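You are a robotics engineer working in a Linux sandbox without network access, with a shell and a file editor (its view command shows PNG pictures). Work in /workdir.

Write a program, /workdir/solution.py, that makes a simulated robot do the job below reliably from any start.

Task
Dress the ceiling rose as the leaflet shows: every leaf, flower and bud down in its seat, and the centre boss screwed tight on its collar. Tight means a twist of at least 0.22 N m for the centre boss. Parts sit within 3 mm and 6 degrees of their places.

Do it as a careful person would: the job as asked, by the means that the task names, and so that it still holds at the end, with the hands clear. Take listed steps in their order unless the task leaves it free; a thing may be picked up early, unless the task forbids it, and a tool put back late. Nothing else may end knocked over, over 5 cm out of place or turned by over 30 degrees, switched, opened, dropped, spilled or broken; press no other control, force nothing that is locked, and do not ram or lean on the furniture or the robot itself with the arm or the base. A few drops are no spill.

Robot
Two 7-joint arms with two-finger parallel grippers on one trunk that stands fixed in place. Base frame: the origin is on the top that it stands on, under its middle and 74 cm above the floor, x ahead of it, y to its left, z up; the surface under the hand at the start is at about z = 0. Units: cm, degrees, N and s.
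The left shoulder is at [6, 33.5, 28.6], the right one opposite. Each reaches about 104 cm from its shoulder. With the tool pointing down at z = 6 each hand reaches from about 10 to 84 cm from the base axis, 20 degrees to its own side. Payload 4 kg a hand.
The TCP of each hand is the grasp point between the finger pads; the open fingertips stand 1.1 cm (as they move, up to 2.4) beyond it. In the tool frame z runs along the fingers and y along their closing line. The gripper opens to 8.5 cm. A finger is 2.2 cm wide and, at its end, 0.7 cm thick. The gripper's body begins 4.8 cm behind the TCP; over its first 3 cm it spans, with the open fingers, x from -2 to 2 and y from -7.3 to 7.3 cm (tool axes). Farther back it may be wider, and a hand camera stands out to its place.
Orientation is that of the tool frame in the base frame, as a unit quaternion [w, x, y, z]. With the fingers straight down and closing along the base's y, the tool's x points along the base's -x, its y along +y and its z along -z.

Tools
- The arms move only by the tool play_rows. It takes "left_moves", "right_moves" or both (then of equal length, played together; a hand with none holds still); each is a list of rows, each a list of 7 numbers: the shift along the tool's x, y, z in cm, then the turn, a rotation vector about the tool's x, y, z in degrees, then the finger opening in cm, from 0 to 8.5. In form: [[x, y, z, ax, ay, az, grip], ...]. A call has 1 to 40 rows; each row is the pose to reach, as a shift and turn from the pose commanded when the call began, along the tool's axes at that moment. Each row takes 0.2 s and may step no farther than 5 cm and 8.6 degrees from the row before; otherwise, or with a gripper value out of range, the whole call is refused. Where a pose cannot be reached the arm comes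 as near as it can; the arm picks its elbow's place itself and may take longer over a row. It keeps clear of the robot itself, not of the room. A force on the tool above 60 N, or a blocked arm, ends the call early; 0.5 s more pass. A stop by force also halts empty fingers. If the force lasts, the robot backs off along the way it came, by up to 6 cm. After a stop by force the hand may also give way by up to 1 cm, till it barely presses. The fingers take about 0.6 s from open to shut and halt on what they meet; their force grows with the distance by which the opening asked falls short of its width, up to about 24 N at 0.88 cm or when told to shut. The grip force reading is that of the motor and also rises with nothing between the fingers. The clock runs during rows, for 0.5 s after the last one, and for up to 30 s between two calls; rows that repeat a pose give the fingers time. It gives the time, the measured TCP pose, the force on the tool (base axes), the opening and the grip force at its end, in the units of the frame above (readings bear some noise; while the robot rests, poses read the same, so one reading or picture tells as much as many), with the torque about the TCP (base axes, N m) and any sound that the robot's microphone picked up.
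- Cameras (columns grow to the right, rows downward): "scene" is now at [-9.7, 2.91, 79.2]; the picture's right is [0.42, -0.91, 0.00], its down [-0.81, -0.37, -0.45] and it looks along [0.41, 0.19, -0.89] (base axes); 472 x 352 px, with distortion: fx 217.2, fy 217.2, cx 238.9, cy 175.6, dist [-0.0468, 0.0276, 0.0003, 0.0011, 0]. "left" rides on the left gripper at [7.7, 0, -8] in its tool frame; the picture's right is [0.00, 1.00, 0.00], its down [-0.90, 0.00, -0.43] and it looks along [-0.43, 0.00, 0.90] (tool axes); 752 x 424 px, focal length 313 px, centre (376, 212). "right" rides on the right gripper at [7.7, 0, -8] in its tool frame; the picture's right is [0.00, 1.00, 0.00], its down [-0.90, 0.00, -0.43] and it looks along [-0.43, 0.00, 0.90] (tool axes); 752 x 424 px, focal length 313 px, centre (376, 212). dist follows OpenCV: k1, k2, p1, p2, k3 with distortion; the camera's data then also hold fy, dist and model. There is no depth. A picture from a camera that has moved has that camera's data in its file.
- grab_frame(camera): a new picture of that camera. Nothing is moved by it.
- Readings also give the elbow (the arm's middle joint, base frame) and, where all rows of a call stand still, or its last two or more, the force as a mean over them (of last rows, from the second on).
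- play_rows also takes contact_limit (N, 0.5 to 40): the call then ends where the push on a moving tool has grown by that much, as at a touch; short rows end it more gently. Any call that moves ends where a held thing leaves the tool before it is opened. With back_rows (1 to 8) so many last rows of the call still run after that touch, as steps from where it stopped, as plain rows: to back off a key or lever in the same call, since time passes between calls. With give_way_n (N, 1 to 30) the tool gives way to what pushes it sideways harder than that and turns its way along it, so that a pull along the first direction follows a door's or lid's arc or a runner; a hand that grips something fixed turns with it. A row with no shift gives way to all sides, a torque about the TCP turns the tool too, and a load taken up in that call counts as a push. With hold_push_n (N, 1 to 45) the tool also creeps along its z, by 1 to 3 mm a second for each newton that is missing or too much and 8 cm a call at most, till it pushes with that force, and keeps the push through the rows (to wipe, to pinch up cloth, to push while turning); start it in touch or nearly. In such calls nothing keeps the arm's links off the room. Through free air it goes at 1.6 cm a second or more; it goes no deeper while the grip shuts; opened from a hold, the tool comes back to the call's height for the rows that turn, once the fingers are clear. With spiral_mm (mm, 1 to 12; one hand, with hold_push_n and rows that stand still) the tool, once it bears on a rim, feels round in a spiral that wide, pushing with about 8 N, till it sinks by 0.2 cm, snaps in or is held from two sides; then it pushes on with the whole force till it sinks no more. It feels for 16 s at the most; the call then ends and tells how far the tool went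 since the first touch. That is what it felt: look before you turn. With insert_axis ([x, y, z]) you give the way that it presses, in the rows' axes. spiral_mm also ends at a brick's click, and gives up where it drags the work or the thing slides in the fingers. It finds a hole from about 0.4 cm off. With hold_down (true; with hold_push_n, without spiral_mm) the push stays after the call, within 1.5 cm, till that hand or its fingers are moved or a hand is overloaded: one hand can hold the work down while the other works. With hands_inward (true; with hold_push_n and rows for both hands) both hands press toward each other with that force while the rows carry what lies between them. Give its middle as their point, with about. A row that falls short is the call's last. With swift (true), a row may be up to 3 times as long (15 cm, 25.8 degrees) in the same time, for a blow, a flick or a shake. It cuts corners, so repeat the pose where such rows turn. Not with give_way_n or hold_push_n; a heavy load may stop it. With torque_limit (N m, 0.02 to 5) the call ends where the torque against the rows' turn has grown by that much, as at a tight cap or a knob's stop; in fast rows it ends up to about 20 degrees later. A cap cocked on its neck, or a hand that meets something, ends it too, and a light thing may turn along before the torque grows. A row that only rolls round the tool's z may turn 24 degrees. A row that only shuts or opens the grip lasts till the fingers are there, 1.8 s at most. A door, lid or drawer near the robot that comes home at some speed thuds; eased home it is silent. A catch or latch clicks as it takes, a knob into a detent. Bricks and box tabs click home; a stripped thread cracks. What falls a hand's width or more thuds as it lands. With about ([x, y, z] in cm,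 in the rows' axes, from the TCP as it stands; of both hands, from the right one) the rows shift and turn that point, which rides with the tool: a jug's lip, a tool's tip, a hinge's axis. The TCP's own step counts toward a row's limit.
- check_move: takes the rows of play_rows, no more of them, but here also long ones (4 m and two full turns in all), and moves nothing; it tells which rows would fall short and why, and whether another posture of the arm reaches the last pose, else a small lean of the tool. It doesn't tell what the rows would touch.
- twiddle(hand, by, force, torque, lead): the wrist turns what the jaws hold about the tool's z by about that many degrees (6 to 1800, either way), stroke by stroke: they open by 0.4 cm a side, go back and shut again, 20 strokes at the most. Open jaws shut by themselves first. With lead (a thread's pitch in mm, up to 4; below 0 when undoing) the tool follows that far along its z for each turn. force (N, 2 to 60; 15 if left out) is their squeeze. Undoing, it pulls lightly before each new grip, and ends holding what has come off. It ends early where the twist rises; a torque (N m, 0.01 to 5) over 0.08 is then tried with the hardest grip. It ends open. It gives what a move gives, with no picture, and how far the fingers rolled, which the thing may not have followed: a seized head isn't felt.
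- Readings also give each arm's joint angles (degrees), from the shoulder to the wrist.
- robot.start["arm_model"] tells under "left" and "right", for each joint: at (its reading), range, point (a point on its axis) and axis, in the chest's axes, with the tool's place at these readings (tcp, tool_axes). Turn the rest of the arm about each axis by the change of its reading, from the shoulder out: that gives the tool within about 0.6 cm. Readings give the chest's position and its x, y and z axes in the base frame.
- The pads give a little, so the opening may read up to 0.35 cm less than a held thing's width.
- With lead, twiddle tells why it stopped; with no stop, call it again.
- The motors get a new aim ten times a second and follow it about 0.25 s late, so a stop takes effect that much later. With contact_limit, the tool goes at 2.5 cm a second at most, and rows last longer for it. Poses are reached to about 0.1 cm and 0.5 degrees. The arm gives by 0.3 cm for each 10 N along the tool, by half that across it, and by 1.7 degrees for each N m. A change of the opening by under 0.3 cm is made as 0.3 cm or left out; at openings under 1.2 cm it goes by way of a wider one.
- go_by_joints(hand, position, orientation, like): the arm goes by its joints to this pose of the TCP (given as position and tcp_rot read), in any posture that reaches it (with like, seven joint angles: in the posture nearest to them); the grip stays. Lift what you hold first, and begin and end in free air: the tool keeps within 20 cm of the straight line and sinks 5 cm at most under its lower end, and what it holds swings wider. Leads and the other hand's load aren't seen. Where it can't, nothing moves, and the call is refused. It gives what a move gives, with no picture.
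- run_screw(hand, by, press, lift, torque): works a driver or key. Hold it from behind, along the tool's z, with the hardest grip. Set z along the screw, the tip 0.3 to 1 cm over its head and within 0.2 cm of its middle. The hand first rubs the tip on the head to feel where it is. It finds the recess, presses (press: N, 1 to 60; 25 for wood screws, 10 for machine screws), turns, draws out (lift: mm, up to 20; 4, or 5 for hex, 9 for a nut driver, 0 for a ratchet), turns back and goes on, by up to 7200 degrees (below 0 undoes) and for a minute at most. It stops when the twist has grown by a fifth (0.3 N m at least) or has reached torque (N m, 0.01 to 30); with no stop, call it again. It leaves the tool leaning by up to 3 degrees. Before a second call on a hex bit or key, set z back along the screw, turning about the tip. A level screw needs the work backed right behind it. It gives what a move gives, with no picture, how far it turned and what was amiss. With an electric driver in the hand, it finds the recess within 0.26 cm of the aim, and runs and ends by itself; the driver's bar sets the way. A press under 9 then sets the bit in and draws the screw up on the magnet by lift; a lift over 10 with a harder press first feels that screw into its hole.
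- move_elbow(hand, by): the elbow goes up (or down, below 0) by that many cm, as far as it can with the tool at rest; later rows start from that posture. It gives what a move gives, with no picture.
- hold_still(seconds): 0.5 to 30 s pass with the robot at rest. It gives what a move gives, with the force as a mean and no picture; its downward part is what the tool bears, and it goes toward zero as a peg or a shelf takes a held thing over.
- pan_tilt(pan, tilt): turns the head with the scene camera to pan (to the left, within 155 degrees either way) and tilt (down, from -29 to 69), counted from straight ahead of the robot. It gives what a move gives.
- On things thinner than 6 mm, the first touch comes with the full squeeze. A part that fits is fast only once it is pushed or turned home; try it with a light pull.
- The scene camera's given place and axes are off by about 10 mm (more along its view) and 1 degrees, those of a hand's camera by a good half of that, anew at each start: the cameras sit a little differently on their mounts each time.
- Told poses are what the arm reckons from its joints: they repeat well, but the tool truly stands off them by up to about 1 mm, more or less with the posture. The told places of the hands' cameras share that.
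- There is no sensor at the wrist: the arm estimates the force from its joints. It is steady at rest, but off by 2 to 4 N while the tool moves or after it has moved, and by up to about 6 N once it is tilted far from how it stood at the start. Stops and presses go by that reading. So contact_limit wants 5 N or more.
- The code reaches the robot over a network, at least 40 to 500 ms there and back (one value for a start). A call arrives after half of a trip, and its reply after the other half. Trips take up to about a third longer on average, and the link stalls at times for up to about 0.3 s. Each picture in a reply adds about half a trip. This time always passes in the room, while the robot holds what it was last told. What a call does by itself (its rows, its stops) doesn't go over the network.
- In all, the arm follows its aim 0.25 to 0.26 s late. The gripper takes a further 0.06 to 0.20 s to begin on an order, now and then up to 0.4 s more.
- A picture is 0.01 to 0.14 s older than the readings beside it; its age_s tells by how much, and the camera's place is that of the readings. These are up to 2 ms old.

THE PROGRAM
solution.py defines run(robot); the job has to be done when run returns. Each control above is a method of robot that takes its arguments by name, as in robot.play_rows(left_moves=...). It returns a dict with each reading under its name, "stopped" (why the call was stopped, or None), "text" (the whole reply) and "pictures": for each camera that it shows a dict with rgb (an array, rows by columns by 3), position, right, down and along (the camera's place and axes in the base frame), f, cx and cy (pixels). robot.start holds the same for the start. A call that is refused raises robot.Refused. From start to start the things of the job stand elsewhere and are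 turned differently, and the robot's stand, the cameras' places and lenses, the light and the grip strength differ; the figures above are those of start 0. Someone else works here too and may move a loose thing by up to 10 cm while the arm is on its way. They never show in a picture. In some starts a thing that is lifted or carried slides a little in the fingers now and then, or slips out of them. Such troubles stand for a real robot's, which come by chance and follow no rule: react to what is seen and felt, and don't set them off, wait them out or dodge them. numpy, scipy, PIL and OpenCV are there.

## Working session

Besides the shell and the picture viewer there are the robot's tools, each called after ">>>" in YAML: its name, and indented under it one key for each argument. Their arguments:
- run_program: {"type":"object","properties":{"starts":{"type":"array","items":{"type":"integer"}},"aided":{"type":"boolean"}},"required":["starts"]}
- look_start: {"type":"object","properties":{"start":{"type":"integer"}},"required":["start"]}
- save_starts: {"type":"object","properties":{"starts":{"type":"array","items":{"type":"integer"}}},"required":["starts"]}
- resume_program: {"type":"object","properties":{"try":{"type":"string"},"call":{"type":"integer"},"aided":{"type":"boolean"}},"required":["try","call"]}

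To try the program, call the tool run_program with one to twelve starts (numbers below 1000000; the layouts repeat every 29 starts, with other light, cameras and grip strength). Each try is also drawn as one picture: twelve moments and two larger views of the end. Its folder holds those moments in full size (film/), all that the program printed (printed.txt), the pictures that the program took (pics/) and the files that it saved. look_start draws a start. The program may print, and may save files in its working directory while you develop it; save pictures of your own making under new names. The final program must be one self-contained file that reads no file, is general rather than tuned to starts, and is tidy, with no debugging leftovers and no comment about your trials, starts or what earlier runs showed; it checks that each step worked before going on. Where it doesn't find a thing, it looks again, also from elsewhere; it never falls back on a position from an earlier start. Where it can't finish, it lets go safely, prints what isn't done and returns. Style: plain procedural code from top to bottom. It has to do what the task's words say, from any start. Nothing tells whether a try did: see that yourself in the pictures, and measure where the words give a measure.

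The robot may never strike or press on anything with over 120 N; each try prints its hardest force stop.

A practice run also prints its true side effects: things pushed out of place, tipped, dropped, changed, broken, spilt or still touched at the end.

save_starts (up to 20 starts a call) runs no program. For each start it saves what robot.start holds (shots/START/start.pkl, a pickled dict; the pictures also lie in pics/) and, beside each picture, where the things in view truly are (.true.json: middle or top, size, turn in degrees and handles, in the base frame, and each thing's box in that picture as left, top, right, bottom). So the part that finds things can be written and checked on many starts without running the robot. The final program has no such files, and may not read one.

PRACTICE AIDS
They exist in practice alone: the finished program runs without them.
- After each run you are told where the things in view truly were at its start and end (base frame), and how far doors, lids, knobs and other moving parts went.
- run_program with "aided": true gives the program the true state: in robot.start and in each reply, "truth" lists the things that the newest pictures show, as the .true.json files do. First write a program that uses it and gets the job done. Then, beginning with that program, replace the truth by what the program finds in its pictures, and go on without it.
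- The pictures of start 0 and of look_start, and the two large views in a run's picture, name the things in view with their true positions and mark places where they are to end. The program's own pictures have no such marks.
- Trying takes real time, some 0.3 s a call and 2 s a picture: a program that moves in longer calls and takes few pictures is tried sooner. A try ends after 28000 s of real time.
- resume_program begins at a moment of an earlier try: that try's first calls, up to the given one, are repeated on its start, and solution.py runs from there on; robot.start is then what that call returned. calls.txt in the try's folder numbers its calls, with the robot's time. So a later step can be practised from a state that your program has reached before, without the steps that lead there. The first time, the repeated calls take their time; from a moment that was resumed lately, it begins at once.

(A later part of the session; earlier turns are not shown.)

```bash
cd /workdir; python3 lg.py 023 | cut -c1-330
```

```text
===== 023_start10   boss [0.5] ['800.0', '579.0', '0.0']
MOVE c494 p65 t917 leaf left [39.1 56.1] pitch0 w4.0 -> 0 s2.7 | NOTE 517 play_rows stopped in row 5 (left hand): the held thing left the tool | LOOK ABOUT 518 67 [38.5  56.36  7.08] | loose 12 seated 8
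MOVE c587 p77 t1076 leaf left [38.  37.6] pitch0 w4.0 -> 4 s3.2 | NOTE 601 go_by_joints stopped (left hand): the held thing left the tool | LOOK ABOUT 602 79 [40.94 30.85  7.12] | loose 10 seated 10
MOVE c670 p89 t1194 leaf left [14.3 43.5] pitch38 w4.0 -> [26. 34.] s3.2 | seen leaf 0>0 [13.7 43.3] 0.75 0.126 true leaf d[0.9  0.18] z0.0 tilt0 | NOTE 684 go_by_joints stopped (left hand): the held thing left the tool | LOOK ABOUT 685 91 [20.13 39.99  7.05] | loose 8 seated 12
MOVE c695 p93 t1227 leaf right [12.  24.6] pitch20 w4.7 -> [10. 14.] s2.8 | NOTE 714 play_rows stopped in row 4 (right hand): the held thing left the tool | LOOK ABOUT 715 95 [12.2  24.58  6.95] | loose 8 seated 12
clean moves 19 spirals 3 by table 2
===== 023_start11   boss [0.55] ['750.0', '637.0', '2.0']
clean moves 19 spirals 3 by table 2
===== 023_start12 TRAVEL FAILED 38 left [20.46 17.9  10.  ] | TRAVEL FAILED 48 left [24.83 24.27 10.  ]
MOVE c277 p39 t468 boss right [ 32. -20.] pitch0 w3.55 -> 0 s2.6 | LOOK ABOUT 305 41 [ 32.45 -19.97   0.  ] | loose 19 seated 1 | PICK FAILED 313 8.53
  boss [0.5] ['960.0', '409.0', '1.0']
MOVE c740 p90 t1318 leaf right [23.1 38.4] pitch-8 w4.0 -> 1 s0.8 | LOOK ABOUT 760 92 [23.33 38.25  0.  ] | loose 8 seated 12 | PICK FAILED 776 8.5
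MOVE c1163 p128 t1994 flower right [20. -4.] pitch0 w3.4 -> 2 s1.8 | sink 0.41 | felt False 0.43 | sink 0.43
clean moves 19 spirals 5 by table 7
===== 023_start13   boss [0.52] ['760.0', '604.0', '1.0']
MOVE c430 p61 t804 bud left [36.2  2. ] pitch0 w1.8 -> 3 s2.8 | LOOK ABOUT 437 63 [36.21  2.02  0.  ] | loose 13 seated 7 | PICK FAILED 444 8.47
clean moves 19 spirals 1 by table 2
===== 023_start14   boss [0.55] ['780.0', '604.0', '1.0']
MOVE c764 p96 t1678 flower right [ 58.  -32.7] pitch0 w3.4 -> 3 s2.7 | LOOK ABOUT 776 98 [ 57.91 -32.77   0.  ] | loose 5 seated 15 | PICK FAILED 783 8.51
clean moves 19 spirals 4 by table 3
===== 023_start16   boss [0.55] ['750.0', '630.0', '10.0']
clean moves 19 spirals 2 by table 3
===== 023_start17   boss [0.54] ['740.0', '630.0', '1.0']
MOVE c255 p41 t575 bud right [ 48.8 -20. ] pitch0 w1.8 -> 3 s3.5 | LOOK ABOUT 263 43 [ 48.79 -20.11   0.  ] | loose 18 seated 2 | PICK FAILED 273 8.53
clean moves 19 spirals 5 by table 1
===== 023_start18   boss [0.53] ['750.0', '630.0', '1.0']
clean moves 19 spirals 1 by table 2
===== 023_start2   boss [0.55] ['750.0', '630.0', '1.0']
clean moves 19 spirals 5 by table 2
===== 023_start21 MOVE c178 p32 t293 collar left [30.6 62. ] pitch0 w5.6 -> 0 s2.5 | LOOK ABOUT 192 34 [30.65 62.09  0.  ] | loose 20 seated 0 | PICK FAILED 201 8.52
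  boss [0.51] ['760.0', '630.0', '1.0']
clean moves 19 spirals 0 by table 2
===== 023_start22 MOVE c251 p40 t447 boss right [33.9 32. ] pitch0 w3.55 -> 0 s3.1 | seen boss 0>0 [34.7 31.7] 0.06 1.000 | LOOK ABOUT 265 41 [33.95 31.96  0.  ] | loose 19 seated 1 | PICK FAILED 272 8.52
  boss [0.65] ['740.0', '630.0', '1.0']
clean moves 19 spirals 3 by table 5
===== 023_start9 seen leaf 0>0 [ 6.4 12.7] 1.00 0.102 true leaf d[ 0.15 -0.05] z0.0 tilt0 | seen leaf 0>1 [62.5 55.6] 0.30 0.186 | seen leaf 0>0 [61.5 43.2] 0.11 0.179 | seen leaf 0>0 [64.  33.4] 0.36 0.194 | seen leaf 0>1 [36.3 14.2] 0.29 0.232
  boss [0.54] ['750.0', '630.0', '1.0']
MOVE c399 p56 t764 bud right [ 37.  -44.8] pitch0 w1.8 -> 3 s3.2 | LOOK ABOUT 408 58 [ 37.4 -44.9   0. ] | loose 14 seated 6 | PICK FAILED 416 8.52
clean moves 19 spirals 6 by table 1
```

```bash
cd /workdir; ls; cat build.sh; wc -l src/*.py
```

```text
ba.py
build.sh
c11.npy
c11i.npy
c11r.npy
collect.py
cov.py
dev.py
e1.py
e2.py
e3.py
e4.py
e5.py
ed.py
ex1.py
ex2.py
ex3.py
ex4.py
exp.sh
fitm.py
geo.py
hooks.py
inh.py
leaf.py
lg.py
lib0.py
lib1.py
lib2.py
lib3.py
mont.py
p.py
pics
ribs.py
runs
sh.py
sheet.py
sheet2.py
shots
solution.py
src
src_v1
start0
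t.py
t1.py
t2.py
t3.py
t4.py
tk.py
tr.py
v
cd /workdir; cat src/[a-z]_*.py > solution.py; [ "$1" = final ] || cat hooks.py >> solution.py; python3 -c "import ast;ast.parse(open('solution.py').read())"; python3 -m pyflakes solution.py 2>/dev/null | head
  130 src/a_head.py
   97 src/b_arm.py
  194 src/c_pic.py
  285 src/c_qparts.py
  164 src/d_move.py
  208 src/e_world.py
  188 src/f_plan.py
  222 src/g_work.py
   59 src/h_run.py
 1547 total
```

```bash
cd /workdir; cat src/a_head.py src/b_arm.py src/c_pic.py
```

```text
"""Dress the ceiling rose in the leaflet's order: collar, boss, buds, leaves, flowers.

Lengths are in cm and angles in degrees. A pose is a 4 x 4 matrix in the base frame.
"""
from types import SimpleNamespace

import cv2
import numpy as np
from scipy.ndimage import gaussian_filter1d, map_coordinates
from scipy.optimize import least_squares
from scipy.spatial.transform import Rotation

HANDS = ("left", "right")
SHOULDER = {"left": np.array([6, 33, 28.57]), "right": np.array([6, -33, 28.57])}
JOINT_SIGN = {"left": np.array([-1, 1, 1, 1, 1, 1, 1]), "right": np.array([1, 1, -1, 1, -1, 1, -1])}
JOINT_HIGH = np.array([170, 120, 170, 145, 168, 113, 166])
JOINT_LOW = np.array([-170, -120, -170, -145, -168, 10, -166])  # the wrist is never straightened
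LEG = np.array([14, 12, 20, 16, 25, 25, 50])  # how far each joint may turn in one leg of a route
UPPER_ARM, FOREARM, WRIST_TO_TCP = 42.08, 31.44, 30.95
# Posts (x, y, radius, top) round the arms' bases and round the mast: its foot, its plate and its leaning bar.
STAND = np.array([(6, 33, 5.5, 36), (6, -33, 5.5, 36), (0, 0, 5.2, 3.6), (0, 0, 3.7, 9), (5.2, 0, 2.9, 10.6), (-4.5, 0, 2.9, 10.6),
                  (-8.3, 0, 3, 12)] + [(-2.5 * k, 0, 2.3, 17 + 11 * k) for k in range(7)])
OPEN = 8.5
HIGH = 34.0  # a TCP height that clears everything on the table

ROSE_RADIUS, PLATE_HALF, PLATE_TOP, FLOOR, RIM_TOP, STUD_TOP = 14.0, 15.0, 0.6, 2.6, 3.0, 4.8
SEAT_RING = {"bud": (6.4, 0), "leaf": (9.0, 30), "flower": (11.0, 0)}  # radius, first angle
HEIGHT = {"collar": 1.4, "boss": 5.0, "bud": 2.6, "leaf": 2.0, "flower": 2.0}
RIM_HALF_WIDTH = 0.1
ROSE_TO_WALL = 44.0
TWIST, PITCH = 0.32, 1.4  # the twist that the boss is tightened to (N m), and its thread (mm)
LEAFLET_HALF_WIDTH, LEAFLET_DEPTH, LEAFLET_HEIGHT = 21.1, 14.0, 26.3  # a tent: half its width, foot to ridge, ridge

ORDER = ("collar", "boss", "bud", "leaf", "flower")
WIDTH = {"collar": 5.6, "boss": 3.55, "bud": 1.8, "leaf": 4.0, "flower": 3.4}
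LEAF_LENGTH, LEAF_ASKEW = 7.6, 4.7  # a leaf from end to end, and across at 35 degrees
# Where the pads meet a standing part (x, z), and how high the fingertips stay over its foot.
PINCH = {"collar": (0, 0.7, 0.3), "boss": (0, 2.0, 1.1), "bud": (0, 0.85, 0.55), "leaf": (0.62, 0.85, 0.55),
         "flower": (0, 0.85, 0.55)}


class Unfinished(Exception):
    """The job cannot be carried on."""


class Dropped(Exception):
    """The part has left the fingers."""


# ---------------------------------------------------------------- geometry

def shift(x=0.0, y=0.0, z=0.0):
    pose = np.eye(4)
    pose[:3, 3] = x, y, z
    return pose


def turn(x=0.0, y=0.0, z=0.0):
    pose = np.eye(4)
    pose[:3, :3] = cv2.Rodrigues(np.radians([x, y, z]))[0]
    return pose


def offset(six):
    return shift(*six[:3]) @ turn(*six[3:6])


def six_of(pose):
    return np.r_[pose[:3, 3], Rotation.from_matrix(pose[:3, :3]).as_rotvec(degrees=True)]


def between(a, b):
    """Pose b as seen from pose a."""
    return np.linalg.solve(a, b)


def apply(pose, points):
    return np.asarray(points) @ pose[:3, :3].T + pose[:3, 3]


def bearing(vector):
    return np.degrees(np.arctan2(vector[1], vector[0]))


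def ring(radius, count):
    angles = np.arange(count) * 2 * np.pi / count
    return radius * np.c_[np.cos(angles), np.sin(angles)]


def mirrored(half):
    return np.r_[half, np.array(half)[::-1] * [1, -1]]


def level(points, z):
    return np.c_[points, np.broadcast_to(z, len(points))]


def apart(a, b):
    """Distance of two poses along the table."""
    return np.hypot(*(a[:2, 3] - b[:2, 3]))


def lean(pose):
    """Angle between a pose's z axis and straight up."""
    return np.degrees(np.arccos(np.clip(pose[2, 2], -1, 1)))


def flat(pose, z):
    """The pose set level at height z."""
    return shift(*pose[:2, 3], z) @ turn(z=bearing(pose[:, 0]))


def tool_down(yaw, pitch=0.0):
    """Fingers down and the camera looking toward yaw; a positive pitch swings the fingers that way."""
    return turn(z=yaw) @ turn(y=180 - pitch)


def lathe(*profile):
    return np.concatenate([level(ring(radius, 24), z) for radius, z in profile])


# Each part stands on z = 0 of its own frame; a leaf's tip points along x. The boss's brass foot is left out.
LEAF = mirrored([(-3.8, 0.49), (-1.63, 1.5), (0.62, 2.0), (2.21, 1.61), (3.8, 0.27)])
SHAPE = {"collar": lathe((2.81, 0), (2.81, 0.95), (2.69, 1.21), (1.5, 1.4)),
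         "boss": lathe((1.3, 0.75), (1.54, 0.96), (1.81, 1.6), (1.81, 2.35), (1.73, 3.1), (1.36, 3.74), (0.3, 4.7)),
         "bud": lathe((0.9, 0), (0.92, 1.11), (0.74, 1.77), (0.6, 2.09), (0.21, 2.47)),
         "leaf": np.r_[level(1.012 * LEAF, 0), level(1.012 * LEAF, 1.1), level([(-1.6, 0), (0.6, 0), (2.2, 0), (3.85, 0)], (1.8, 2, 1.8, 1.35))],
         "flower": lathe((1.7, 0), (1.71, 1.07), (1.56, 1.44), (0.3, 2))}
RIM = {"bud": ring(1.235, 10), "flower": ring(2.02, 12),
       "leaf": mirrored([(-4.06, 0.69), (-1.69, 1.77), (0.53, 2.28), (2.3, 1.84), (4.04, 0.39)])}


# ---------------------------------------------------------------- the arms' shape and reach

def forward(hand, joints):
    """The tool's pose and the elbow's place at these joint angles."""
    q = joints
    upper = shift(*SHOULDER[hand]) @ turn(z=q[0]) @ turn(y=q[1]) @ turn(z=q[2]) @ shift(z=UPPER_ARM)
    wrist = upper @ turn(y=q[3]) @ shift(z=FOREARM) @ turn(z=q[4]) @ turn(y=q[5]) @ turn(z=q[6] + 180)
    return wrist @ shift(z=WRIST_TO_TCP), upper[:3, 3]


def wrist_from_shoulder(hand, pose):
    return pose[:3, 3] - WRIST_TO_TCP * pose[:3, 2] - SHOULDER[hand]


def in_reach(hand, pose):
    wrist = wrist_from_shoulder(hand, pose)
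    return 25.3 < np.linalg.norm(wrist) < 72.6 and np.hypot(*wrist[:2]) > 12


def posture(hand, pose):
    """Joint angles that reach the pose with the elbow straight up, or None."""
    if not in_reach(hand, pose):
        return None
    wrist = wrist_from_shoulder(hand, pose)
    span = np.linalg.norm(wrist)
    bend = np.degrees(np.arccos((span**2 - UPPER_ARM**2 - FOREARM**2) / (2 * UPPER_ARM * FOREARM)))
    rise = np.degrees(np.arccos((span**2 + UPPER_ARM**2 - FOREARM**2) / (2 * UPPER_ARM * span)))
    arm = [bearing(wrist), np.degrees(np.arccos(wrist[2] / span)) - rise, 0, bend]
    rest = between(turn(z=arm[0]) @ turn(y=arm[1] + bend), pose)
    joints = np.r_[arm, bearing(rest[:, 2]), lean(rest), bearing([rest[2, 0], -rest[2, 1]])]
    return joints if joint_room(joints) > 0 else None


def joint_room(joints):
    return np.minimum(JOINT_HIGH - joints, joints - JOINT_LOW).min()


def fingertip(width):
    """How far the fingertips stand beyond the TCP at this opening."""
    return 5.7 * np.sqrt(1 - (width / 11.4 - 0.091) ** 2) - 3.23


def finger_balls(width):
    """Balls (x, y, z, radius) in the tool's frame that fill the two fingers."""
    tip, inner = fingertip(width), width / 2
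    one = [(x, inner + 0.35, tip - 0.35, 0.35) for x in (-0.75, 0, 0.75)]
    one += [(x, inner + 0.65, tip - back, 0.65) for x in (-0.45, 0.45) for back in (1.35, 2.2, 3.1)]
    one += [(0, inner + 1.2, tip - 4.2, 1.3), (0, inner + 1.9, tip - 5.6, 1.8), (0, 5.2, -6.3, 2.1)]
    return np.r_[one, np.array(one) * [1, -1, 1, 1]]


def hand_balls(width):
    """The same for fingers, palm, cameras and wrist."""
    body = [(0, 2, -6.9, 2.1), (0, -2, -6.9, 2.1), (0, 0, -12, 3.9), (-3.9, 0, -10, 2), (4.6, 0, -10.5, 2),
            (8.2, 0, -9.8, 2.3), (5.9, 2.7, -15.5, 2.5), (5.9, -2.7, -15.5, 2.5)]
    return np.r_[finger_balls(width), body, [(0, 0, -back, 4.8) for back in (17, 22, 27, 32)]]


def balls_at(pose, balls):
    return np.c_[apply(pose, balls[:, :3]), balls[:, 3]]


def arm_balls(hand, pose, joints, balls):
    """The hand's balls at this pose together with those of the arm."""
    wrist, elbow = apply(pose, [0, 0, -WRIST_TO_TCP]), forward(hand, joints)[1]
    links = np.r_[np.linspace(wrist, elbow, 6)[1:], np.linspace(elbow, SHOULDER[hand], 7)[1:4]]
    return np.r_[balls_at(pose, balls), level(links, 4.8)]


def spacing(balls, posts):
    """How far each ball is beside and above each post (x, y, radius, top)."""
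    beside = np.hypot(balls[:, None, 0] - posts[:, 0], balls[:, None, 1] - posts[:, 1])
    return beside - balls[:, 3:] - posts[:, 2], balls[:, 2:3] - balls[:, 3:] - posts[:, 3]


def clearance(balls, posts):
    return np.maximum(*spacing(balls, posts)).min(initial=np.inf)


def lift_needed(balls, posts, aside, over):
    """How far the balls must rise to be so far over each post that they are not so far aside of."""
    beside, above = spacing(balls, posts)
    return max(0.0, over - np.where(beside < aside, above, np.inf).min())


def park_pose(hand):
    side = np.sign(SHOULDER[hand][1])
    return shift(*SHOULDER[hand][:2], HIGH + 3) @ turn(z=75 * side) @ shift(32) @ tool_down(180)


def robot_posts(hand):
    """The mast, both arms' bases, and the other arm where it is parked."""
    other = HANDS[hand == "left"]
    parked = np.linspace(SHOULDER[other][:2], park_pose(other)[:2, 3], 5)
    return np.r_[STAND, [(x, y, 6, 75) for x, y in parked]]


# ---------------------------------------------------------------- pictures

def make_shot(picture, mount, hand_in_view):
    """A picture with its camera's corrected pose, and the pixels that the hand's balls leave free."""
    rgb, focal, centre = picture["rgb"], picture["f"], np.array([picture["cx"], picture["cy"]])
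    if "dist" in picture:
        lens = np.array([[focal, 0, centre[0]], [0, picture["fy"], centre[1]], [0, 0, 1]])
        rgb = cv2.undistort(np.ascontiguousarray(rgb), lens, np.array(picture["dist"], float))
    told = shift(*picture["position"])
    told[:3, :3] = Rotation.from_matrix(np.c_[picture["right"], picture["down"], picture["along"]]).as_matrix()
    red, green, blue = cv2.split(cv2.GaussianBlur(rgb.astype(np.float32), (0, 0), 0.6) + 3)
    tint = cv2.GaussianBlur(blue, (0, 0), 0.8) / cv2.GaussianBlur(red, (0, 0), 0.8)
    white = np.log((red + green + blue) / 3 * np.minimum(tint / 0.7, 1) ** 2 + 2)
    shot = SimpleNamespace(told=told, pose=told @ mount, focal=focal, centre=centre - 0.5, red=red, tint=tint,
                           white=white, pale=2 * np.log(tint.clip(0.45, 0.8)), free=np.ones(red.shape, np.uint8))
    for *place, radius in hand_in_view:
        depth = apply(np.linalg.inv(shot.pose), place)[2]
        if depth > 2:
            pixel = project(shot, np.array(place)).round().astype(int)
            cv2.circle(shot.free, pixel.tolist(), int(focal * (1.15 * radius + 0.2) / depth), 0, -1)
    return shot


def whiteness(shot, z):
    """The image that best tells a part at this height from its ground: on the rose, colour alone does."""
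    return shot.pale if z > PLATE_TOP else shot.white


def project(shot, points):
    local = (points - shot.pose[:3, 3]) @ shot.pose[:3, :3]
    return shot.centre + shot.focal * local[..., :2] / np.maximum(local[..., 2:], 0.05)


def back_project(shot, pixels, z):
    """Where the rays through these pixels meet the level z."""
    rays = level((np.reshape(pixels, (-1, 2)) - shot.centre) / shot.focal, 1) @ shot.pose[:3, :3].T
    return shot.pose[:3, 3] + rays * (z - shot.pose[2, 3]) / np.minimum(rays[:, 2:], -0.02)


def sample(image, pixels):
    """The image's values at these pixels, 0 outside it."""
    return map_coordinates(image, [pixels[..., 1], pixels[..., 0]], np.float32, order=1)


def in_view(shot, pixels):
    return sample(shot.free, pixels) > 0.99


def floor_grid(middle, half, step, z):
    along = np.arange(-half, half + step / 2, step)
    return np.stack(np.broadcast_arrays(middle[0] + along[:, None], middle[1] + along, z), -1)


def peaks(scores):
    """Place of each row's greatest score, to a fraction of a column, and that score (0 at a row's end)."""
    best = scores.argmax(1)
    inner = np.clip(best, 1, scores.shape[1] - 2)
    before, top, after = (scores[np.arange(len(scores)), inner + k] for k in (-1, 0, 1))
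    fraction = (before - after) / np.minimum(2 * (before - 2 * top + after), -1e-9)
    return inner + np.clip(fraction, -0.5, 0.5), np.where(best == inner, top, 0)


def mark_misses(shot, pose, marks):
    """Marks are (points of a model, directions in the picture, pixels): how many pixels each is off."""
    points, normals, pixels = marks
    return ((project(shot, apply(pose, points)) - pixels) * normals).sum(1)


def solve(misses, first, slack, noise):
    """The numbers that leave the least misses, each held to zero within about its slack."""
    slack = np.array(slack, float)

    def residuals(scaled):
        miss = misses((scaled - 1) * slack) / noise
        return np.r_[miss / (1 + (miss / 2) ** 2) ** 0.25, 2 * (scaled - 1)]
    return (least_squares(residuals, first / slack + 1, method="lm", ftol=1e-4, diff_step=1e-4).x - 1) * slack


# ---------------------------------------------------------------- the rose

def seat_poses(kind):
    """The places of one kind of part, in the frame of the rose."""
    if kind in ("collar", "boss"):
        return [shift(z=FLOOR + (kind == "boss") * HEIGHT["collar"])]
    radius, first = SEAT_RING[kind]
    return [turn(z=first + 60 * k) @ shift(radius, 0, FLOOR) for k in range(6)]


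def rim_pieces():
    """Both ends of short straight pieces along the middle of every rim's top, and each piece's seat number."""
    pieces, owners = [], []
    for number, (kind, seat) in enumerate((kind, seat) for kind in RIM for seat in seat_poses(kind)):
        points = apply(seat, level(RIM[kind], RIM_TOP - FLOOR))
        for a, b in zip(points, np.roll(points, -1, 0)):
            cuts = np.linspace(a, b, 2 + int(np.linalg.norm(b - a) / 1.3))
            pieces += zip(cuts[:-1], cuts[1:])
            owners += [number] * (len(cuts) - 1)
    return np.array(pieces), np.array(owners)


def ochre(shot):
    return ((shot.tint < 0.62) & (shot.red > 40) & (shot.free > 0)).astype(np.float32)


def find_disc(shot, middle, half):
    """The middle of the ochre disc, or None."""
    grid = floor_grid(middle, half + 17, 0.5, FLOOR)
    radius = np.linalg.norm(floor_grid((0, 0), 17, 0.5, 0), axis=2)
    inside, around = radius < ROSE_RADIUS, (radius > 15) & (radius < 17)
    kernel = (inside - 2.0 * around) / inside.sum()
    score = cv2.filter2D(sample(ochre(shot), project(shot, grid)), -1, kernel, borderType=cv2.BORDER_CONSTANT)
    return grid.reshape(-1, 3)[score.argmax(), :2] if score.max() > 0.45 else None


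def find_rims(shot, middle):
    """A first pose of the rose, from the dark lines that the rims draw."""
    grid = floor_grid(middle, 17, 0.2, RIM_TOP - 0.2)
    pixels = project(shot, grid)
    light = np.log(sample(shot.red, pixels) + 5)
    usable = cv2.erode(sample(ochre(shot), pixels), np.ones((5, 5)))
    dark = (cv2.GaussianBlur(light, (0, 0), 2.5) - cv2.GaussianBlur(light, (0, 0), 1)) * usable
    found = []
    for yaw in range(-30, 30, 2):
        drawing = np.zeros((141, 141), np.float32)
        cv2.polylines(drawing, (apply(turn(z=yaw), rim_pieces()[0])[..., 1::-1] / 0.2 + 70.5).astype(np.int32), False, 1)
        match = cv2.matchTemplate(dark, cv2.GaussianBlur(drawing, (0, 0), 1), cv2.TM_CCORR)
        _, score, _, (column, row) = cv2.minMaxLoc(match)
        found.append((score, *grid[row + 70, column + 70, :2], yaw))
    _, x, y, yaw = max(found)
    return shift(x, y) @ turn(z=yaw)


def rim_shading(offsets, slant):
    """How the brightness runs across a rim: its top, the wall that faces the camera, the shade at its foot."""
    wall = slant[:, None] * (RIM_TOP - FLOOR)
    before, behind = offsets - RIM_HALF_WIDTH, -offsets - RIM_HALF_WIDTH
    floor = -0.24 * np.exp(-np.where(offsets > 0, before - wall, behind + wall).clip(0) / 0.3)
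    on_wall = -0.2 - 0.28 * before / (wall + 0.05)
    return np.where(np.abs(offsets) < RIM_HALF_WIDTH, 0, np.where((before > 0) & (before < wall), on_wall, floor))


def rim_marks(shot, rose, reach):
    """Where the rims lie in the picture. Over a wide reach all pieces of a seat decide together."""
    step, span, steps = 0.025, 24, round(reach / 0.025)
    pieces, owners = rim_pieces()
    along, middle = pieces[:, 1] - pieces[:, 0], pieces.mean(1)
    across = np.cross(along, [0, 0, 1]) / np.linalg.norm(along, axis=1, keepdims=True)
    sight = between(rose, shot.pose)[:3, 3] - middle
    slant = (sight * across).sum(1) / sight[:, 2]
    across *= np.where(slant < 0, -1, 1)[:, None]
    spots = middle[:, None] + along[:, None] * np.linspace(-0.3, 0.3, 7)[:, None]
    offsets = np.arange(-span - steps, span + steps + 1) * step
    pixels = project(shot, apply(rose, spots[:, :, None] + across[:, None, None] * offsets[:, None]))
    seen = gaussian_filter1d(np.log(sample(shot.red, pixels).mean(1) + 5), 1, order=1, mode="nearest").clip(-0.1, 0.1)
    fine = rim_shading(np.arange(-5 * span, 5 * span + 1) * step / 5, np.abs(slant))
    wanted = gaussian_filter1d(fine, 10, order=1, mode="nearest")[:, ::5]
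    wanted /= np.linalg.norm(wanted, axis=1, keepdims=True)
    scores = np.einsum("pok,pk->po", np.lib.stride_tricks.sliding_window_view(seen, 2 * span + 1, 1), wanted)
    clear = sample(ochre(shot), pixels[:, :, steps + 10:-steps - 10]).mean((1, 2)) > 0.8
    place, strength = peaks(scores)
    if reach > 0.15:
        moves = floor_grid((0, 0), 0.7 * reach, 2 * step, 0).reshape(-1, 3)
        for members in ((owners == number) & clear for number in np.unique(owners)):
            columns = (across[members] @ moves.T / step + steps).round().astype(int)
            votes = np.take_along_axis(scores[members], columns, 1).sum(0)
            place[members], strength[members] = columns[:, votes.argmax()], votes.max() / (members.sum() + 6)
    good = clear & (strength > 0.025)
    ends = project(shot, apply(rose, pieces[good]))
    normals = (ends[:, 1] - ends[:, 0])[:, ::-1] * [1, -1]
    found = middle + across * ((place - steps) * step)[:, None]
    return middle[good], normals / np.linalg.norm(normals, axis=1, keepdims=True), project(shot, apply(rose, found[good]))


def fit_rose(shot, rose, slack, reaches):
    """The rose's pose as this one picture shows it, and the marks that agree with it."""
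    change = np.zeros(6)
    for reach in reaches:
        marks = rim_marks(shot, rose @ offset(change), reach)
        change = solve(lambda six: mark_misses(shot, rose @ offset(six), marks), change, slack, 0.3 + 3 * reach)
    agree = np.abs(mark_misses(shot, rose @ offset(change), marks)) < 1.5
    return rose @ offset(change), tuple(column[agree] for column in marks)


def fit_mount(shots, marks, rose):
    """The camera's true seat on the hand and the rose's pose, from views of the rose all round."""
    def misses(numbers):
        for shot in shots:
            shot.pose = shot.told @ offset(numbers)
        pose = rose @ shift(*numbers[6:8]) @ turn(*numbers[8:])
        return np.concatenate([mark_misses(shot, pose, seen) for shot, seen in zip(shots, marks)])
    numbers = solve(misses, np.zeros(11), (1.5, 1.5, 1.5, 1.2, 1.2, 1.2, 5, 5, 0.1, 0.1, 5), 1.0)
    return offset(numbers), rose @ shift(*numbers[6:8]) @ turn(z=numbers[10])
```

```bash
cd /workdir; cat src/c_qparts.py src/d_move.py
```

```text
# ---------------------------------------------------------------- the loose parts

def resting(kind, turns):
    """How a part rests after so many quarter turns about y: on its foot, on its side or on its face."""
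    if turns == 0:
        return np.eye(4)
    return shift(z=(WIDTH if turns == 1 else HEIGHT)[kind] / 2) @ turn(y=90 * turns) @ turn(z=90) @ shift(z=-HEIGHT[kind] / 2)


def shapes(kind, turns):
    """The shapes that a part may show when it rests in this way."""
    points = apply(resting(kind, turns), SHAPE[kind])
    if kind != "leaf" or turns == 2:
        return [points]
    if turns == 0:  # a wall in the shade is as dark as the table
        return [points, points[points[:, 2] > 0.5]]
    rocked = shift(z=1.82) @ turn(x=12.5) @ shift(z=-WIDTH["leaf"] / 2)  # onto a flat of its edge
    return [apply(rocked, points) * [1, side, 1] for side in (1, -1)]


def new_part(kind, place, turns=0, shape=0):
    """A part whose pose is place @ rest: place is level, rest is the way it stands or lies there."""
    return SimpleNamespace(kind=kind, place=place, turns=turns, rest=resting(kind, turns), points=shapes(kind, turns)[shape],
                           score=0.0, misfit=1.0)


def on_rose(part):
    return part.place[2, 3] > PLATE_TOP


def is_round(part):
    return part.kind != "leaf" and part.turns != 1


def outline(shot, pose, points, count=60):
    """Points along the outline of a convex model in the picture, with outward directions and pixels."""
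    pixels = project(shot, apply(pose, points))
    corners = cv2.convexHull(pixels.astype(np.float32), returnPoints=False)[:, 0]
    corners = np.r_[corners, corners[0]]
    edges = np.diff(pixels[corners], axis=0)
    lengths = np.linalg.norm(edges, axis=1) + 1e-9
    run = np.interp((np.arange(count) + 0.5) / count * lengths.sum(), np.r_[0, lengths.cumsum()], np.arange(len(corners)))
    edge, share = run.astype(int), run[:, None] % 1
    spots = points[corners[edge]] * (1 - share) + points[corners[edge + 1]] * share
    return spots, edges[edge, ::-1] * [1, -1] / lengths[edge, None], project(shot, apply(pose, spots))


def pixels_per_cm(shot, pose):
    return shot.focal / max(2.0, between(shot.pose, pose)[2, 3])


def outline_marks(shot, pose, points, reach):
    """Where the white ends, within reach cm of the model's outline."""
    spots, normals, pixels = outline(shot, pose, points)
    half = 1.5 + reach * pixels_per_cm(shot, pose)
    offsets = np.arange(-half, half + 0.01, 0.5)
    lines = pixels[:, None] + normals[:, None] * offsets[:, None]
    white = whiteness(shot, pose[2, 3])
    across = np.stack([sample(white, lines + k * normals[:, None, ::-1] * [1, -1]) for k in (-1, 0, 1)]).mean(0)
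    fall = -gaussian_filter1d(np.exp(0.5 * (across - across.mean())), 1.5, order=1, mode="nearest") * 4
    place, strength = peaks(np.where(fall > 0, fall, 0) * (1 + 0.3 * offsets / half))
    good = (strength > 0.06) & in_view(shot, lines).all(1)
    return spots[good], normals[good], (pixels + normals * (0.5 * place - half)[:, None])[good]


def contrast(shot, pose, points):
    """How well a white thing on darker ground fills this outline (0 to 1), and the share of it in view."""
    _, normals, pixels = outline(shot, pose, points)
    step = normals * (1.2 + 0.12 * pixels_per_cm(shot, pose))
    seen = in_view(shot, pixels - step) & in_view(shot, pixels + step)
    white = whiteness(shot, pose[2, 3])
    drop = sample(white, pixels - step) - sample(white, pixels + step)
    return (drop[seen] / 0.6).clip(-0.3, 1).sum() / max(1, seen.sum()), seen.mean()


def brass_seen(shot, part):
    """How much of the boss's foot shows as brass (0 to 1)."""
    pixels = project(shot, apply(part.place @ part.rest, lathe((1.1, 0.1), (1.1, 0.4))))
    return min(1, 5 * (sample(shot.tint, pixels) < 0.55)[in_view(shot, pixels)].sum() / len(pixels))


def rate_part(shots, part):
    scores = []
    for shot in shots:
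        score, share = contrast(shot, part.place, part.points)
        if part.kind == "boss" and part.turns == 1:
            score += 0.25 * brass_seen(shot, part) - 0.15
        if share > 0.6:
            scores.append(score - 0.3 * (1 - share))
    part.score = np.mean(sorted(scores)[-3:]) if scores else 0.0


def fit_part(shots, part, reaches):
    """Move the part over its level till its outline lies on the edges in these pictures."""
    for reach in reaches:
        marks = [outline_marks(shot, part.place, part.points, reach) for shot in shots]

        def moved(numbers):
            return part.place @ shift(*numbers[:2]) @ turn(z=numbers[2])

        def misses(numbers):
            pose = moved(numbers)
            return np.concatenate([mark_misses(shot, pose, seen) for shot, seen in zip(shots, marks)])
        part.place = moved(solve(misses, np.zeros(3), (2, 2, 0.01 if is_round(part) else 30), 0.7))
    rate_part(shots, part)
    gaps = np.concatenate([mark_misses(shot, part.place, outline_marks(shot, part.place, part.points, 0.4))
                           / pixels_per_cm(shot, part.place) for shot in shots])
    part.misfit = np.abs(gaps).mean() if len(gaps) > 8 else 1.0


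def merit(part):
    """How well a fitted part explains its pictures; one that has toppled must do so more clearly."""
    return part.score - 5 * part.misfit - 0.06 * (part.turns > 0)


def recognise(shots, part):
    """Of all the ways in which this part may rest about here, the one that the pictures bear out best."""
    first = new_part(part.kind, part.place, part.turns)
    fit_part(shots, first, (0.7, 0.4, 0.2, 0.15))
    others = []
    for turns in range(3 if part.kind in ("leaf", "flower") else 2):
        for shape in range(len(shapes(part.kind, turns))):
            options = [new_part(part.kind, first.place @ turn(z=spin), turns, shape) for spin in range(0, 360, 30)]
            for option in options:
                rate_part(shots, option)
            others += options[:1] if is_round(options[0]) else sorted(options, key=lambda option: -option.score)[:2]
    for other in others:
        fit_part(shots, other, (0.7, 0.4, 0.2, 0.15))
    clear = [other for other in others if other.turns == first.turns or other.score > 0.85 or first.score < 0.5]
    best = max(clear, key=merit)
    return best if merit(best) > merit(first) + 0.06 else first


def white_patches(shot, ground):
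    """Middle, direction, length and width of each white patch that might be a part on ground of this height."""
    z = ground + 1.3
    step = min(0.25, 0.008 * (shot.pose[2, 3] - z))
    grid = floor_grid(shot.pose[:2, 3] + shot.pose[:2, 2] * 0.5 * shot.pose[2, 3], 1.3 * (shot.pose[2, 3] - z), step, z)
    pixels = project(shot, grid)
    seen = in_view(shot, pixels)
    white = cv2.GaussianBlur(sample(whiteness(shot, ground), pixels), (0, 0), 0.15 / step)
    window = np.ones((int(7 / step) | 1,) * 2, np.uint8)
    above = (white - cv2.dilate(cv2.erode(np.where(cv2.erode(np.uint8(seen), window[:9, :9]), white, 9), window), window)) * seen
    patches = []
    for threshold in (0.7, 0.95, 1.2):
        for contour in cv2.findContours(np.uint8(above > threshold), cv2.RETR_EXTERNAL, cv2.CHAIN_APPROX_SIMPLE)[0]:
            m = cv2.moments(contour)
            if 1 < m["m00"] * step**2 < 45:
                spread, axes = np.linalg.eigh(np.array([[m["mu02"], m["mu11"]], [m["mu11"], m["mu20"]]]) / m["m00"])
                middle = grid[0, 0, :2] + step * np.array([m["m01"], m["m10"]]) / m["m00"]
                patches.append((middle, bearing(axes[:, 1]), *(4 * step * np.sqrt(spread[::-1].clip(0)))))
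    return patches


def guesses(shot):
    """The parts that the white patches on the table might be."""
    for middle, yaw, length, width in white_patches(shot, 0):
        place = shift(*middle) @ turn(z=yaw)
        if width < 2.6 and length < 4:
            yield new_part("bud", place)
        if 2.2 < width < 4.5 and length < 5.5:
            yield from (new_part("flower", place), new_part("boss", place))
        if 4.5 < width and length < 7.5:
            yield new_part("collar", place)
        if 2.5 < width < 5.3 and 5.3 < length < 9:
            yield from (new_part("leaf", place @ turn(z=flip)) for flip in (0, 180))
        if 2.8 < width < 4.8 and 3.4 < length < 6.3:
            options = [new_part("boss", place @ turn(z=spin), 1) for spin in range(0, 360, 30)]
            yield max(options, key=lambda part: brass_seen(shot, part) + contrast(shot, part.place, part.points)[0])


def alike(a, b):
    """Whether two parts are the same in kind, in the way they rest and in direction, and nearly in place."""
    turned = abs(bearing(between(a.place, b.place)[:, 0])) > 30 and not is_round(a)
    return (a.kind, a.turns) == (b.kind, b.turns) and apart(a.place, b.place) < 0.7 and not turned


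def with_best(known, tried, least):
    """The known parts and the best of the tried ones that stand clear of them."""
    parts = list(known)
    for part in sorted(tried, key=merit, reverse=True):
        if part.score > least and all(apart(part.place, other.place) > 2.8 for other in parts):
            parts.append(part)
    return parts


def find_parts(shots, shows, known):
    """Parts besides the known ones; shows(shot, place) tells whether a picture shows that place on the table."""
    tried = []
    for part in (part for shot in shots for part in guesses(shot) if shows(shot, part.place)):
        if not any(alike(part, other) for other in tried) and all(apart(part.place, other.place) > 1.5 for other in known):
            fit_part([shot for shot in shots if shows(shot, part.place)], part, (0.7, 0.4, 0.2))
            tried.append(part)
    return with_best(known, tried, 0.7)


def find_strays(shots, shows, known, kinds, z):
    """The same for parts of these kinds that rest in any way on the level z."""
    tried, taken = [], [part.place for part in known]
    for shot in shots if kinds else []:
        for middle, yaw, length, _ in white_patches(shot, z):
            place = shift(*middle, z) @ turn(z=yaw)
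            if length < 9 and shows(shot, place) and all(apart(place, other) > 1.5 for other in taken):
                taken.append(place)
                tried += [recognise([view for view in shots if shows(view, place)], new_part(kind, place)) for kind in kinds]
    return with_best(known, tried, 0.55 if z else 0.75)


def part_posts(part):
    """Posts (x, y, radius, top) that enclose the part."""
    if part.turns:
        x, y, top = np.abs(part.points).max(0)
        radius = min(x, y)
        posts = [(k * (x - 0.8 * radius) * (x > y + 0.1), k * (y - 0.8 * radius) * (y > x + 0.1), radius, top) for k in (-1, 0, 1)]
    elif part.kind == "leaf":
        posts = [(-3.1, 0, 0.85, 1.6), (-1.5, 0, 1.55, 2), (0.6, 0, 2, 2), (2.2, 0, 1.6, 1.9)]
    else:
        posts = [(0, 0, WIDTH[part.kind] / 2, 0.8 * HEIGHT[part.kind]), (0, 0, WIDTH[part.kind] / 4, HEIGHT[part.kind])]
    posts = np.array(posts, float)
    return np.c_[apply(part.place, level(posts[:, :2], 0))[:, :2], posts[:, 2], posts[:, 3] + part.place[2, 3]]


def part_balls(part):
    """Balls, in the frame of the part's place, that cover its underside."""
    return level(cv2.convexHull(part.points[:, :2].astype(np.float32))[::2, 0], 0.3) @ np.eye(3, 4) + [0, 0, 0, 0.3]


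# ---------------------------------------------------------------- the leaflet and other things that stay

def least_white(shots, grid):
    """For each spot of the table, how much whiter than the table it is in the picture that shows it darkest."""
    layers = []
    for shot in shots:
        pixels = project(shot, grid)
        seen = in_view(shot, pixels) & (np.linalg.norm(grid - shot.pose[:3, 3], axis=2) < 1.7 * shot.pose[2, 3])
        white = sample(shot.white, pixels)
        layers.append(np.where(seen, white - np.percentile(white[seen], 25), np.inf))
    return np.nan_to_num(np.min(layers, 0), posinf=0).astype(np.float32)


def find_leaflet(white, grid):
    """The middle of the leaflet's lower edge, with x pointing to its back, or None."""
    spots, found = floor_grid((0, 0), 25, 0.5, 0), []
    for yaw in range(-40, 41):
        x, y, _ = np.moveaxis(apply(turn(z=-yaw), spots), 2, 0)
        inside = (x > 0) & (x < 1.5) & (np.abs(y) < LEAFLET_HALF_WIDTH)
        outside = (np.abs(x + 0.25) < 1.75) & (np.abs(y) < LEAFLET_HALF_WIDTH + 3) & ~inside
        score = cv2.filter2D(white.clip(0, 1), -1, inside / inside.sum() - outside / outside.sum())
        found.append((score.max(), *grid.reshape(-1, 3)[score.argmax(), :2], yaw))
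    score, x, y, yaw = max(found)
    return shift(x, y) @ turn(z=yaw) if score > 0.45 else None


def leaflet_posts(leaflet):
    posts = []
    for x, radius in ((0.7, 1), (2.2, 1.2), (4, 1.5), (6.2, 1.8), (9, 2.2), (13, 3), (18, 4), (24, 4)):
        side = LEAFLET_HALF_WIDTH + 1 - radius
        top = min(LEAFLET_HEIGHT, 1 + x * LEAFLET_HEIGHT / LEAFLET_DEPTH)
        posts += [(*apply(leaflet, (x, y, 0))[:2], radius, top) for y in np.linspace(-side, side, int(1.4 * side / radius) + 2)]
    return np.array(posts)


def decor_posts(white, grid):
    """Posts on white things that are larger than any part."""
    solid = cv2.morphologyEx(np.uint8(white > 0.85), cv2.MORPH_CLOSE, np.ones((3, 3)))
    solid = cv2.morphologyEx(solid, cv2.MORPH_OPEN, cv2.getStructuringElement(cv2.MORPH_ELLIPSE, (15, 15)))
    spots = grid[::4, ::4][solid[::4, ::4] > 0]
    return np.c_[spots[:, :2], np.full(len(spots), 2.0), np.full(len(spots), 4.5)]


def wall_posts(middle):
    """The wall behind the table, as one very wide post."""
    return np.array([(middle[0] + ROSE_TO_WALL + 5000, middle[1], 5000, 300)])


def rose_posts(rose):
    """The disc with its rims, the stud and the plate's corners."""
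    posts = [(0, 0, ROSE_RADIUS, FLOOR), (0, 0, 0.4, STUD_TOP)] + [(x, y, 4.5, RIM_TOP) for x, y in ring(9.5, 24)]
    for quarter in range(4):
        edge = apply(turn(z=90 * quarter), level([(PLATE_HALF - 1.3, y) for y in np.linspace(-13.7, 13.7, 15)], 0))
        posts += [(x, y, 1.5, PLATE_TOP) for x, y, _ in edge]
    posts = np.array(posts)
    return np.c_[apply(rose, level(posts[:, :2], 0))[:, :2], posts[:, 2:]]


# ---------------------------------------------------------------- moving

def call(job, control, **arguments):
    """Run one of the robot's controls. True if it ran to its end."""
    job.reading = getattr(job.robot, control)(**arguments)
    if job.held is not None and (stopped_by(job, "left the tool") or opening(job, job.held.hand) < 0.6 * job.held.width):
        raise Dropped
    return not job.reading["stopped"] and not any("out of reach" in key for key in job.reading)


def stopped_by(job, words):
    return words in (job.reading["stopped"] or "")


def tool_pose(job, hand):
    w, x, y, z = job.reading[hand + "_tcp_rot"]
    pose = shift(*job.reading[hand + "_position"])
    pose[:3, :3] = Rotation.from_quat([x, y, z, w]).as_matrix()
    return pose


def joint_angles(job, hand):
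    return np.array(job.reading[hand + "_joint angles"]) * JOINT_SIGN[hand]


def opening(job, hand):
    return job.reading[hand + "_width"]


def play(job, hand, steps, **options):
    rows = [[*map(float, step), float(job.grip[hand])] for step in steps]
    return call(job, "play_rows", **{hand + "_moves": rows}, **options)


def set_grip(job, hand, width):
    job.grip[hand] = min(width, OPEN)
    play(job, hand, np.zeros((3, 6)))


def slide(job, hand, goal, pace=3.0, **options):
    """Move the tool straight to the goal, pace cm a row. True if it got there unhindered."""
    step = six_of(between(tool_pose(job, hand), goal))
    count = int(min(38, 1 + max(np.linalg.norm(step[:3]) / pace, np.linalg.norm(step[3:]) / 8)))
    return play(job, hand, [step * min(1, row / count) for row in range(1, count + 3)], **options)


def home_in(job, hand, goal):
    """Slide to the goal and take out what the arm falls short by."""
    for _ in range(4):
        if not slide(job, hand, goal, pace=2.0):
            return False
        if apart(tool_pose(job, hand), goal) < 0.035:
            break
    return True


def route(hand, here, there, balls, posts, aside):
    """Stops (pose, joints) from here to there, each only as high as the things on the way ask for; or None."""
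    (start, first), (goal, last) = here, there
    legs = int(1 + np.abs((last - first) / LEG).max())
    misses = [end[:3, 3] - forward(hand, q)[0][:3, 3] for end, q in ((start, first), (goal, last))]
    samples, lifts = [], []
    for t in np.linspace(0, 1, 6 * legs + 1):
        joints = first + (last - first) * t
        pose = shift(*(misses[0] * (1 - t) + misses[1] * t)) @ forward(hand, joints)[0]
        pose[2, 3] = start[2, 3] * (1 - t) + goal[2, 3] * t
        samples.append((pose, joints))
        lifts.append(lift_needed(arm_balls(hand, pose, joints, balls), posts, aside, 1.2))
        if lifts[-1] > 22 or pose[2, 3] + lifts[-1] > HIGH + 12:
            return None
    stops = []
    for index in range(0, len(samples), 6):
        pose, joints = samples[index]
        lift = max(lifts[max(0, index - 6):index + 7])
        raised = [shift(z=lift + more) @ pose for more in (0, 1.5, 3, 6)]
        raised = [up for up in raised if index == 0 or in_reach(hand, up)]
        if not raised:
            return None
        exact = posture(hand, raised[0])
        stops.append((raised[0], exact if exact is not None and np.abs(exact - joints)[[2, 4, 6]].max() < 15 else joints))
    return stops + [(goal, last)]


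def stopovers(job, hand, ends, first, last):
    """Poses to go by, with their joints: a little off either end, or upright somewhere round the shoulder."""
    draw = job.random.uniform
    for _ in range(150):
        near = [shift(*draw((-10, -10, 2), (10, 10, 14))) @ end @ shift(z=-draw(0, 10)) @ turn(*draw(-15, 15, 3)) for end in ends]
        swing, _, _, _, _, _, spin = first + (last - first) * draw(-0.1, 1.1, 7)
        upright = shift(*SHOULDER[hand][:2], draw(10, HIGH)) @ turn(z=swing) @ shift(17 + 30 * draw() ** 2) @ tool_down(180 - spin)
        yield from ((pose, posture(hand, pose)) for pose in [upright] + near if posture(hand, pose) is not None)


def go_by_joints(job, hand, pose, joints):
    x, y, z, w = Rotation.from_matrix(pose[:3, :3]).as_quat().tolist()
    try:
        return call(job, "go_by_joints", hand=hand, position=pose[:3, 3].tolist(), orientation=[w, x, y, z],
                    like=(joints * JOINT_SIGN[hand]).tolist())
    except job.robot.Refused:
        return False


def follow(job, hand, stops):
    """Straight up to the first stop, by the joints to the last but one, straight down to the last."""
    if stops[0][0][2, 3] > tool_pose(job, hand)[2, 3] + 0.2 and not slide(job, hand, stops[0][0]):
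        return False
    if not all(go_by_joints(job, hand, pose, joints) for pose, joints in stops[1:-1]):
        return False
    return stops[-2][0][2, 3] < stops[-1][0][2, 3] + 0.1 or slide(job, hand, stops[-1][0])


def find_way(job, hand, goal, detour):
    """Routes that lead the tool and what it holds to the goal one after the other, or None."""
    start, first, last = tool_pose(job, hand), joint_angles(job, hand), posture(hand, goal)
    if last is None:
        return None
    balls = np.r_[hand_balls(opening(job, hand)), job.held.balls if job.held else np.zeros((0, 4))]
    posts = np.r_[obstacles(job, hand), [(0, 0, 300, HEIGHT["bud"])]]
    ends = np.r_[arm_balls(hand, start, first, balls), arm_balls(hand, goal, last, balls)]
    aside = np.where(posts[:, 3] > 30, min(1.5, clearance(ends, posts[posts[:, 3] > 30]) - 0.3), 1.5)
    direct = not detour and route(hand, (start, first), (goal, last), balls, posts, aside)
    if direct:
        return [direct]
    from_start, to_goal = [((start, first), [])], [((goal, last), [])]
    for stop in stopovers(job, hand, (start, goal), first, last):
        (a, before), (b, after) = (min(tree, key=lambda node: np.abs((node[0][1] - stop[1]) / LEG).max() + len(node[1]))
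                                   for tree in (from_start, to_goal))
        there, onward = route(hand, a, stop, balls, posts, aside), route(hand, stop, b, balls, posts, aside)
        if there and onward:
            return before + [there, onward] + after
        if there:
            from_start.append((stop, before + [there]))
        if onward:
            to_goal.append((stop, [onward] + after))
    return None


def travel(job, hand, goal):
    """Take the tool over everything to the goal. True if it got there."""
    job.parked.discard(hand)
    for attempt in range(3):
        routes = find_way(job, hand, goal, detour=attempt > 0)
        if routes is None:
            return False
        if all(follow(job, hand, stops) for stops in routes):
            return True
    return False


def park(job, hand):
    if hand not in job.parked:
        if not travel(job, hand, park_pose(hand)):
            raise Unfinished(f"the {hand} arm could not get out of the way")
        job.parked.add(hand)


def hand_at_work(job):
    return HANDS["left" in job.parked]


def use(job, hand):
    park(job, HANDS[hand == "left"])
```

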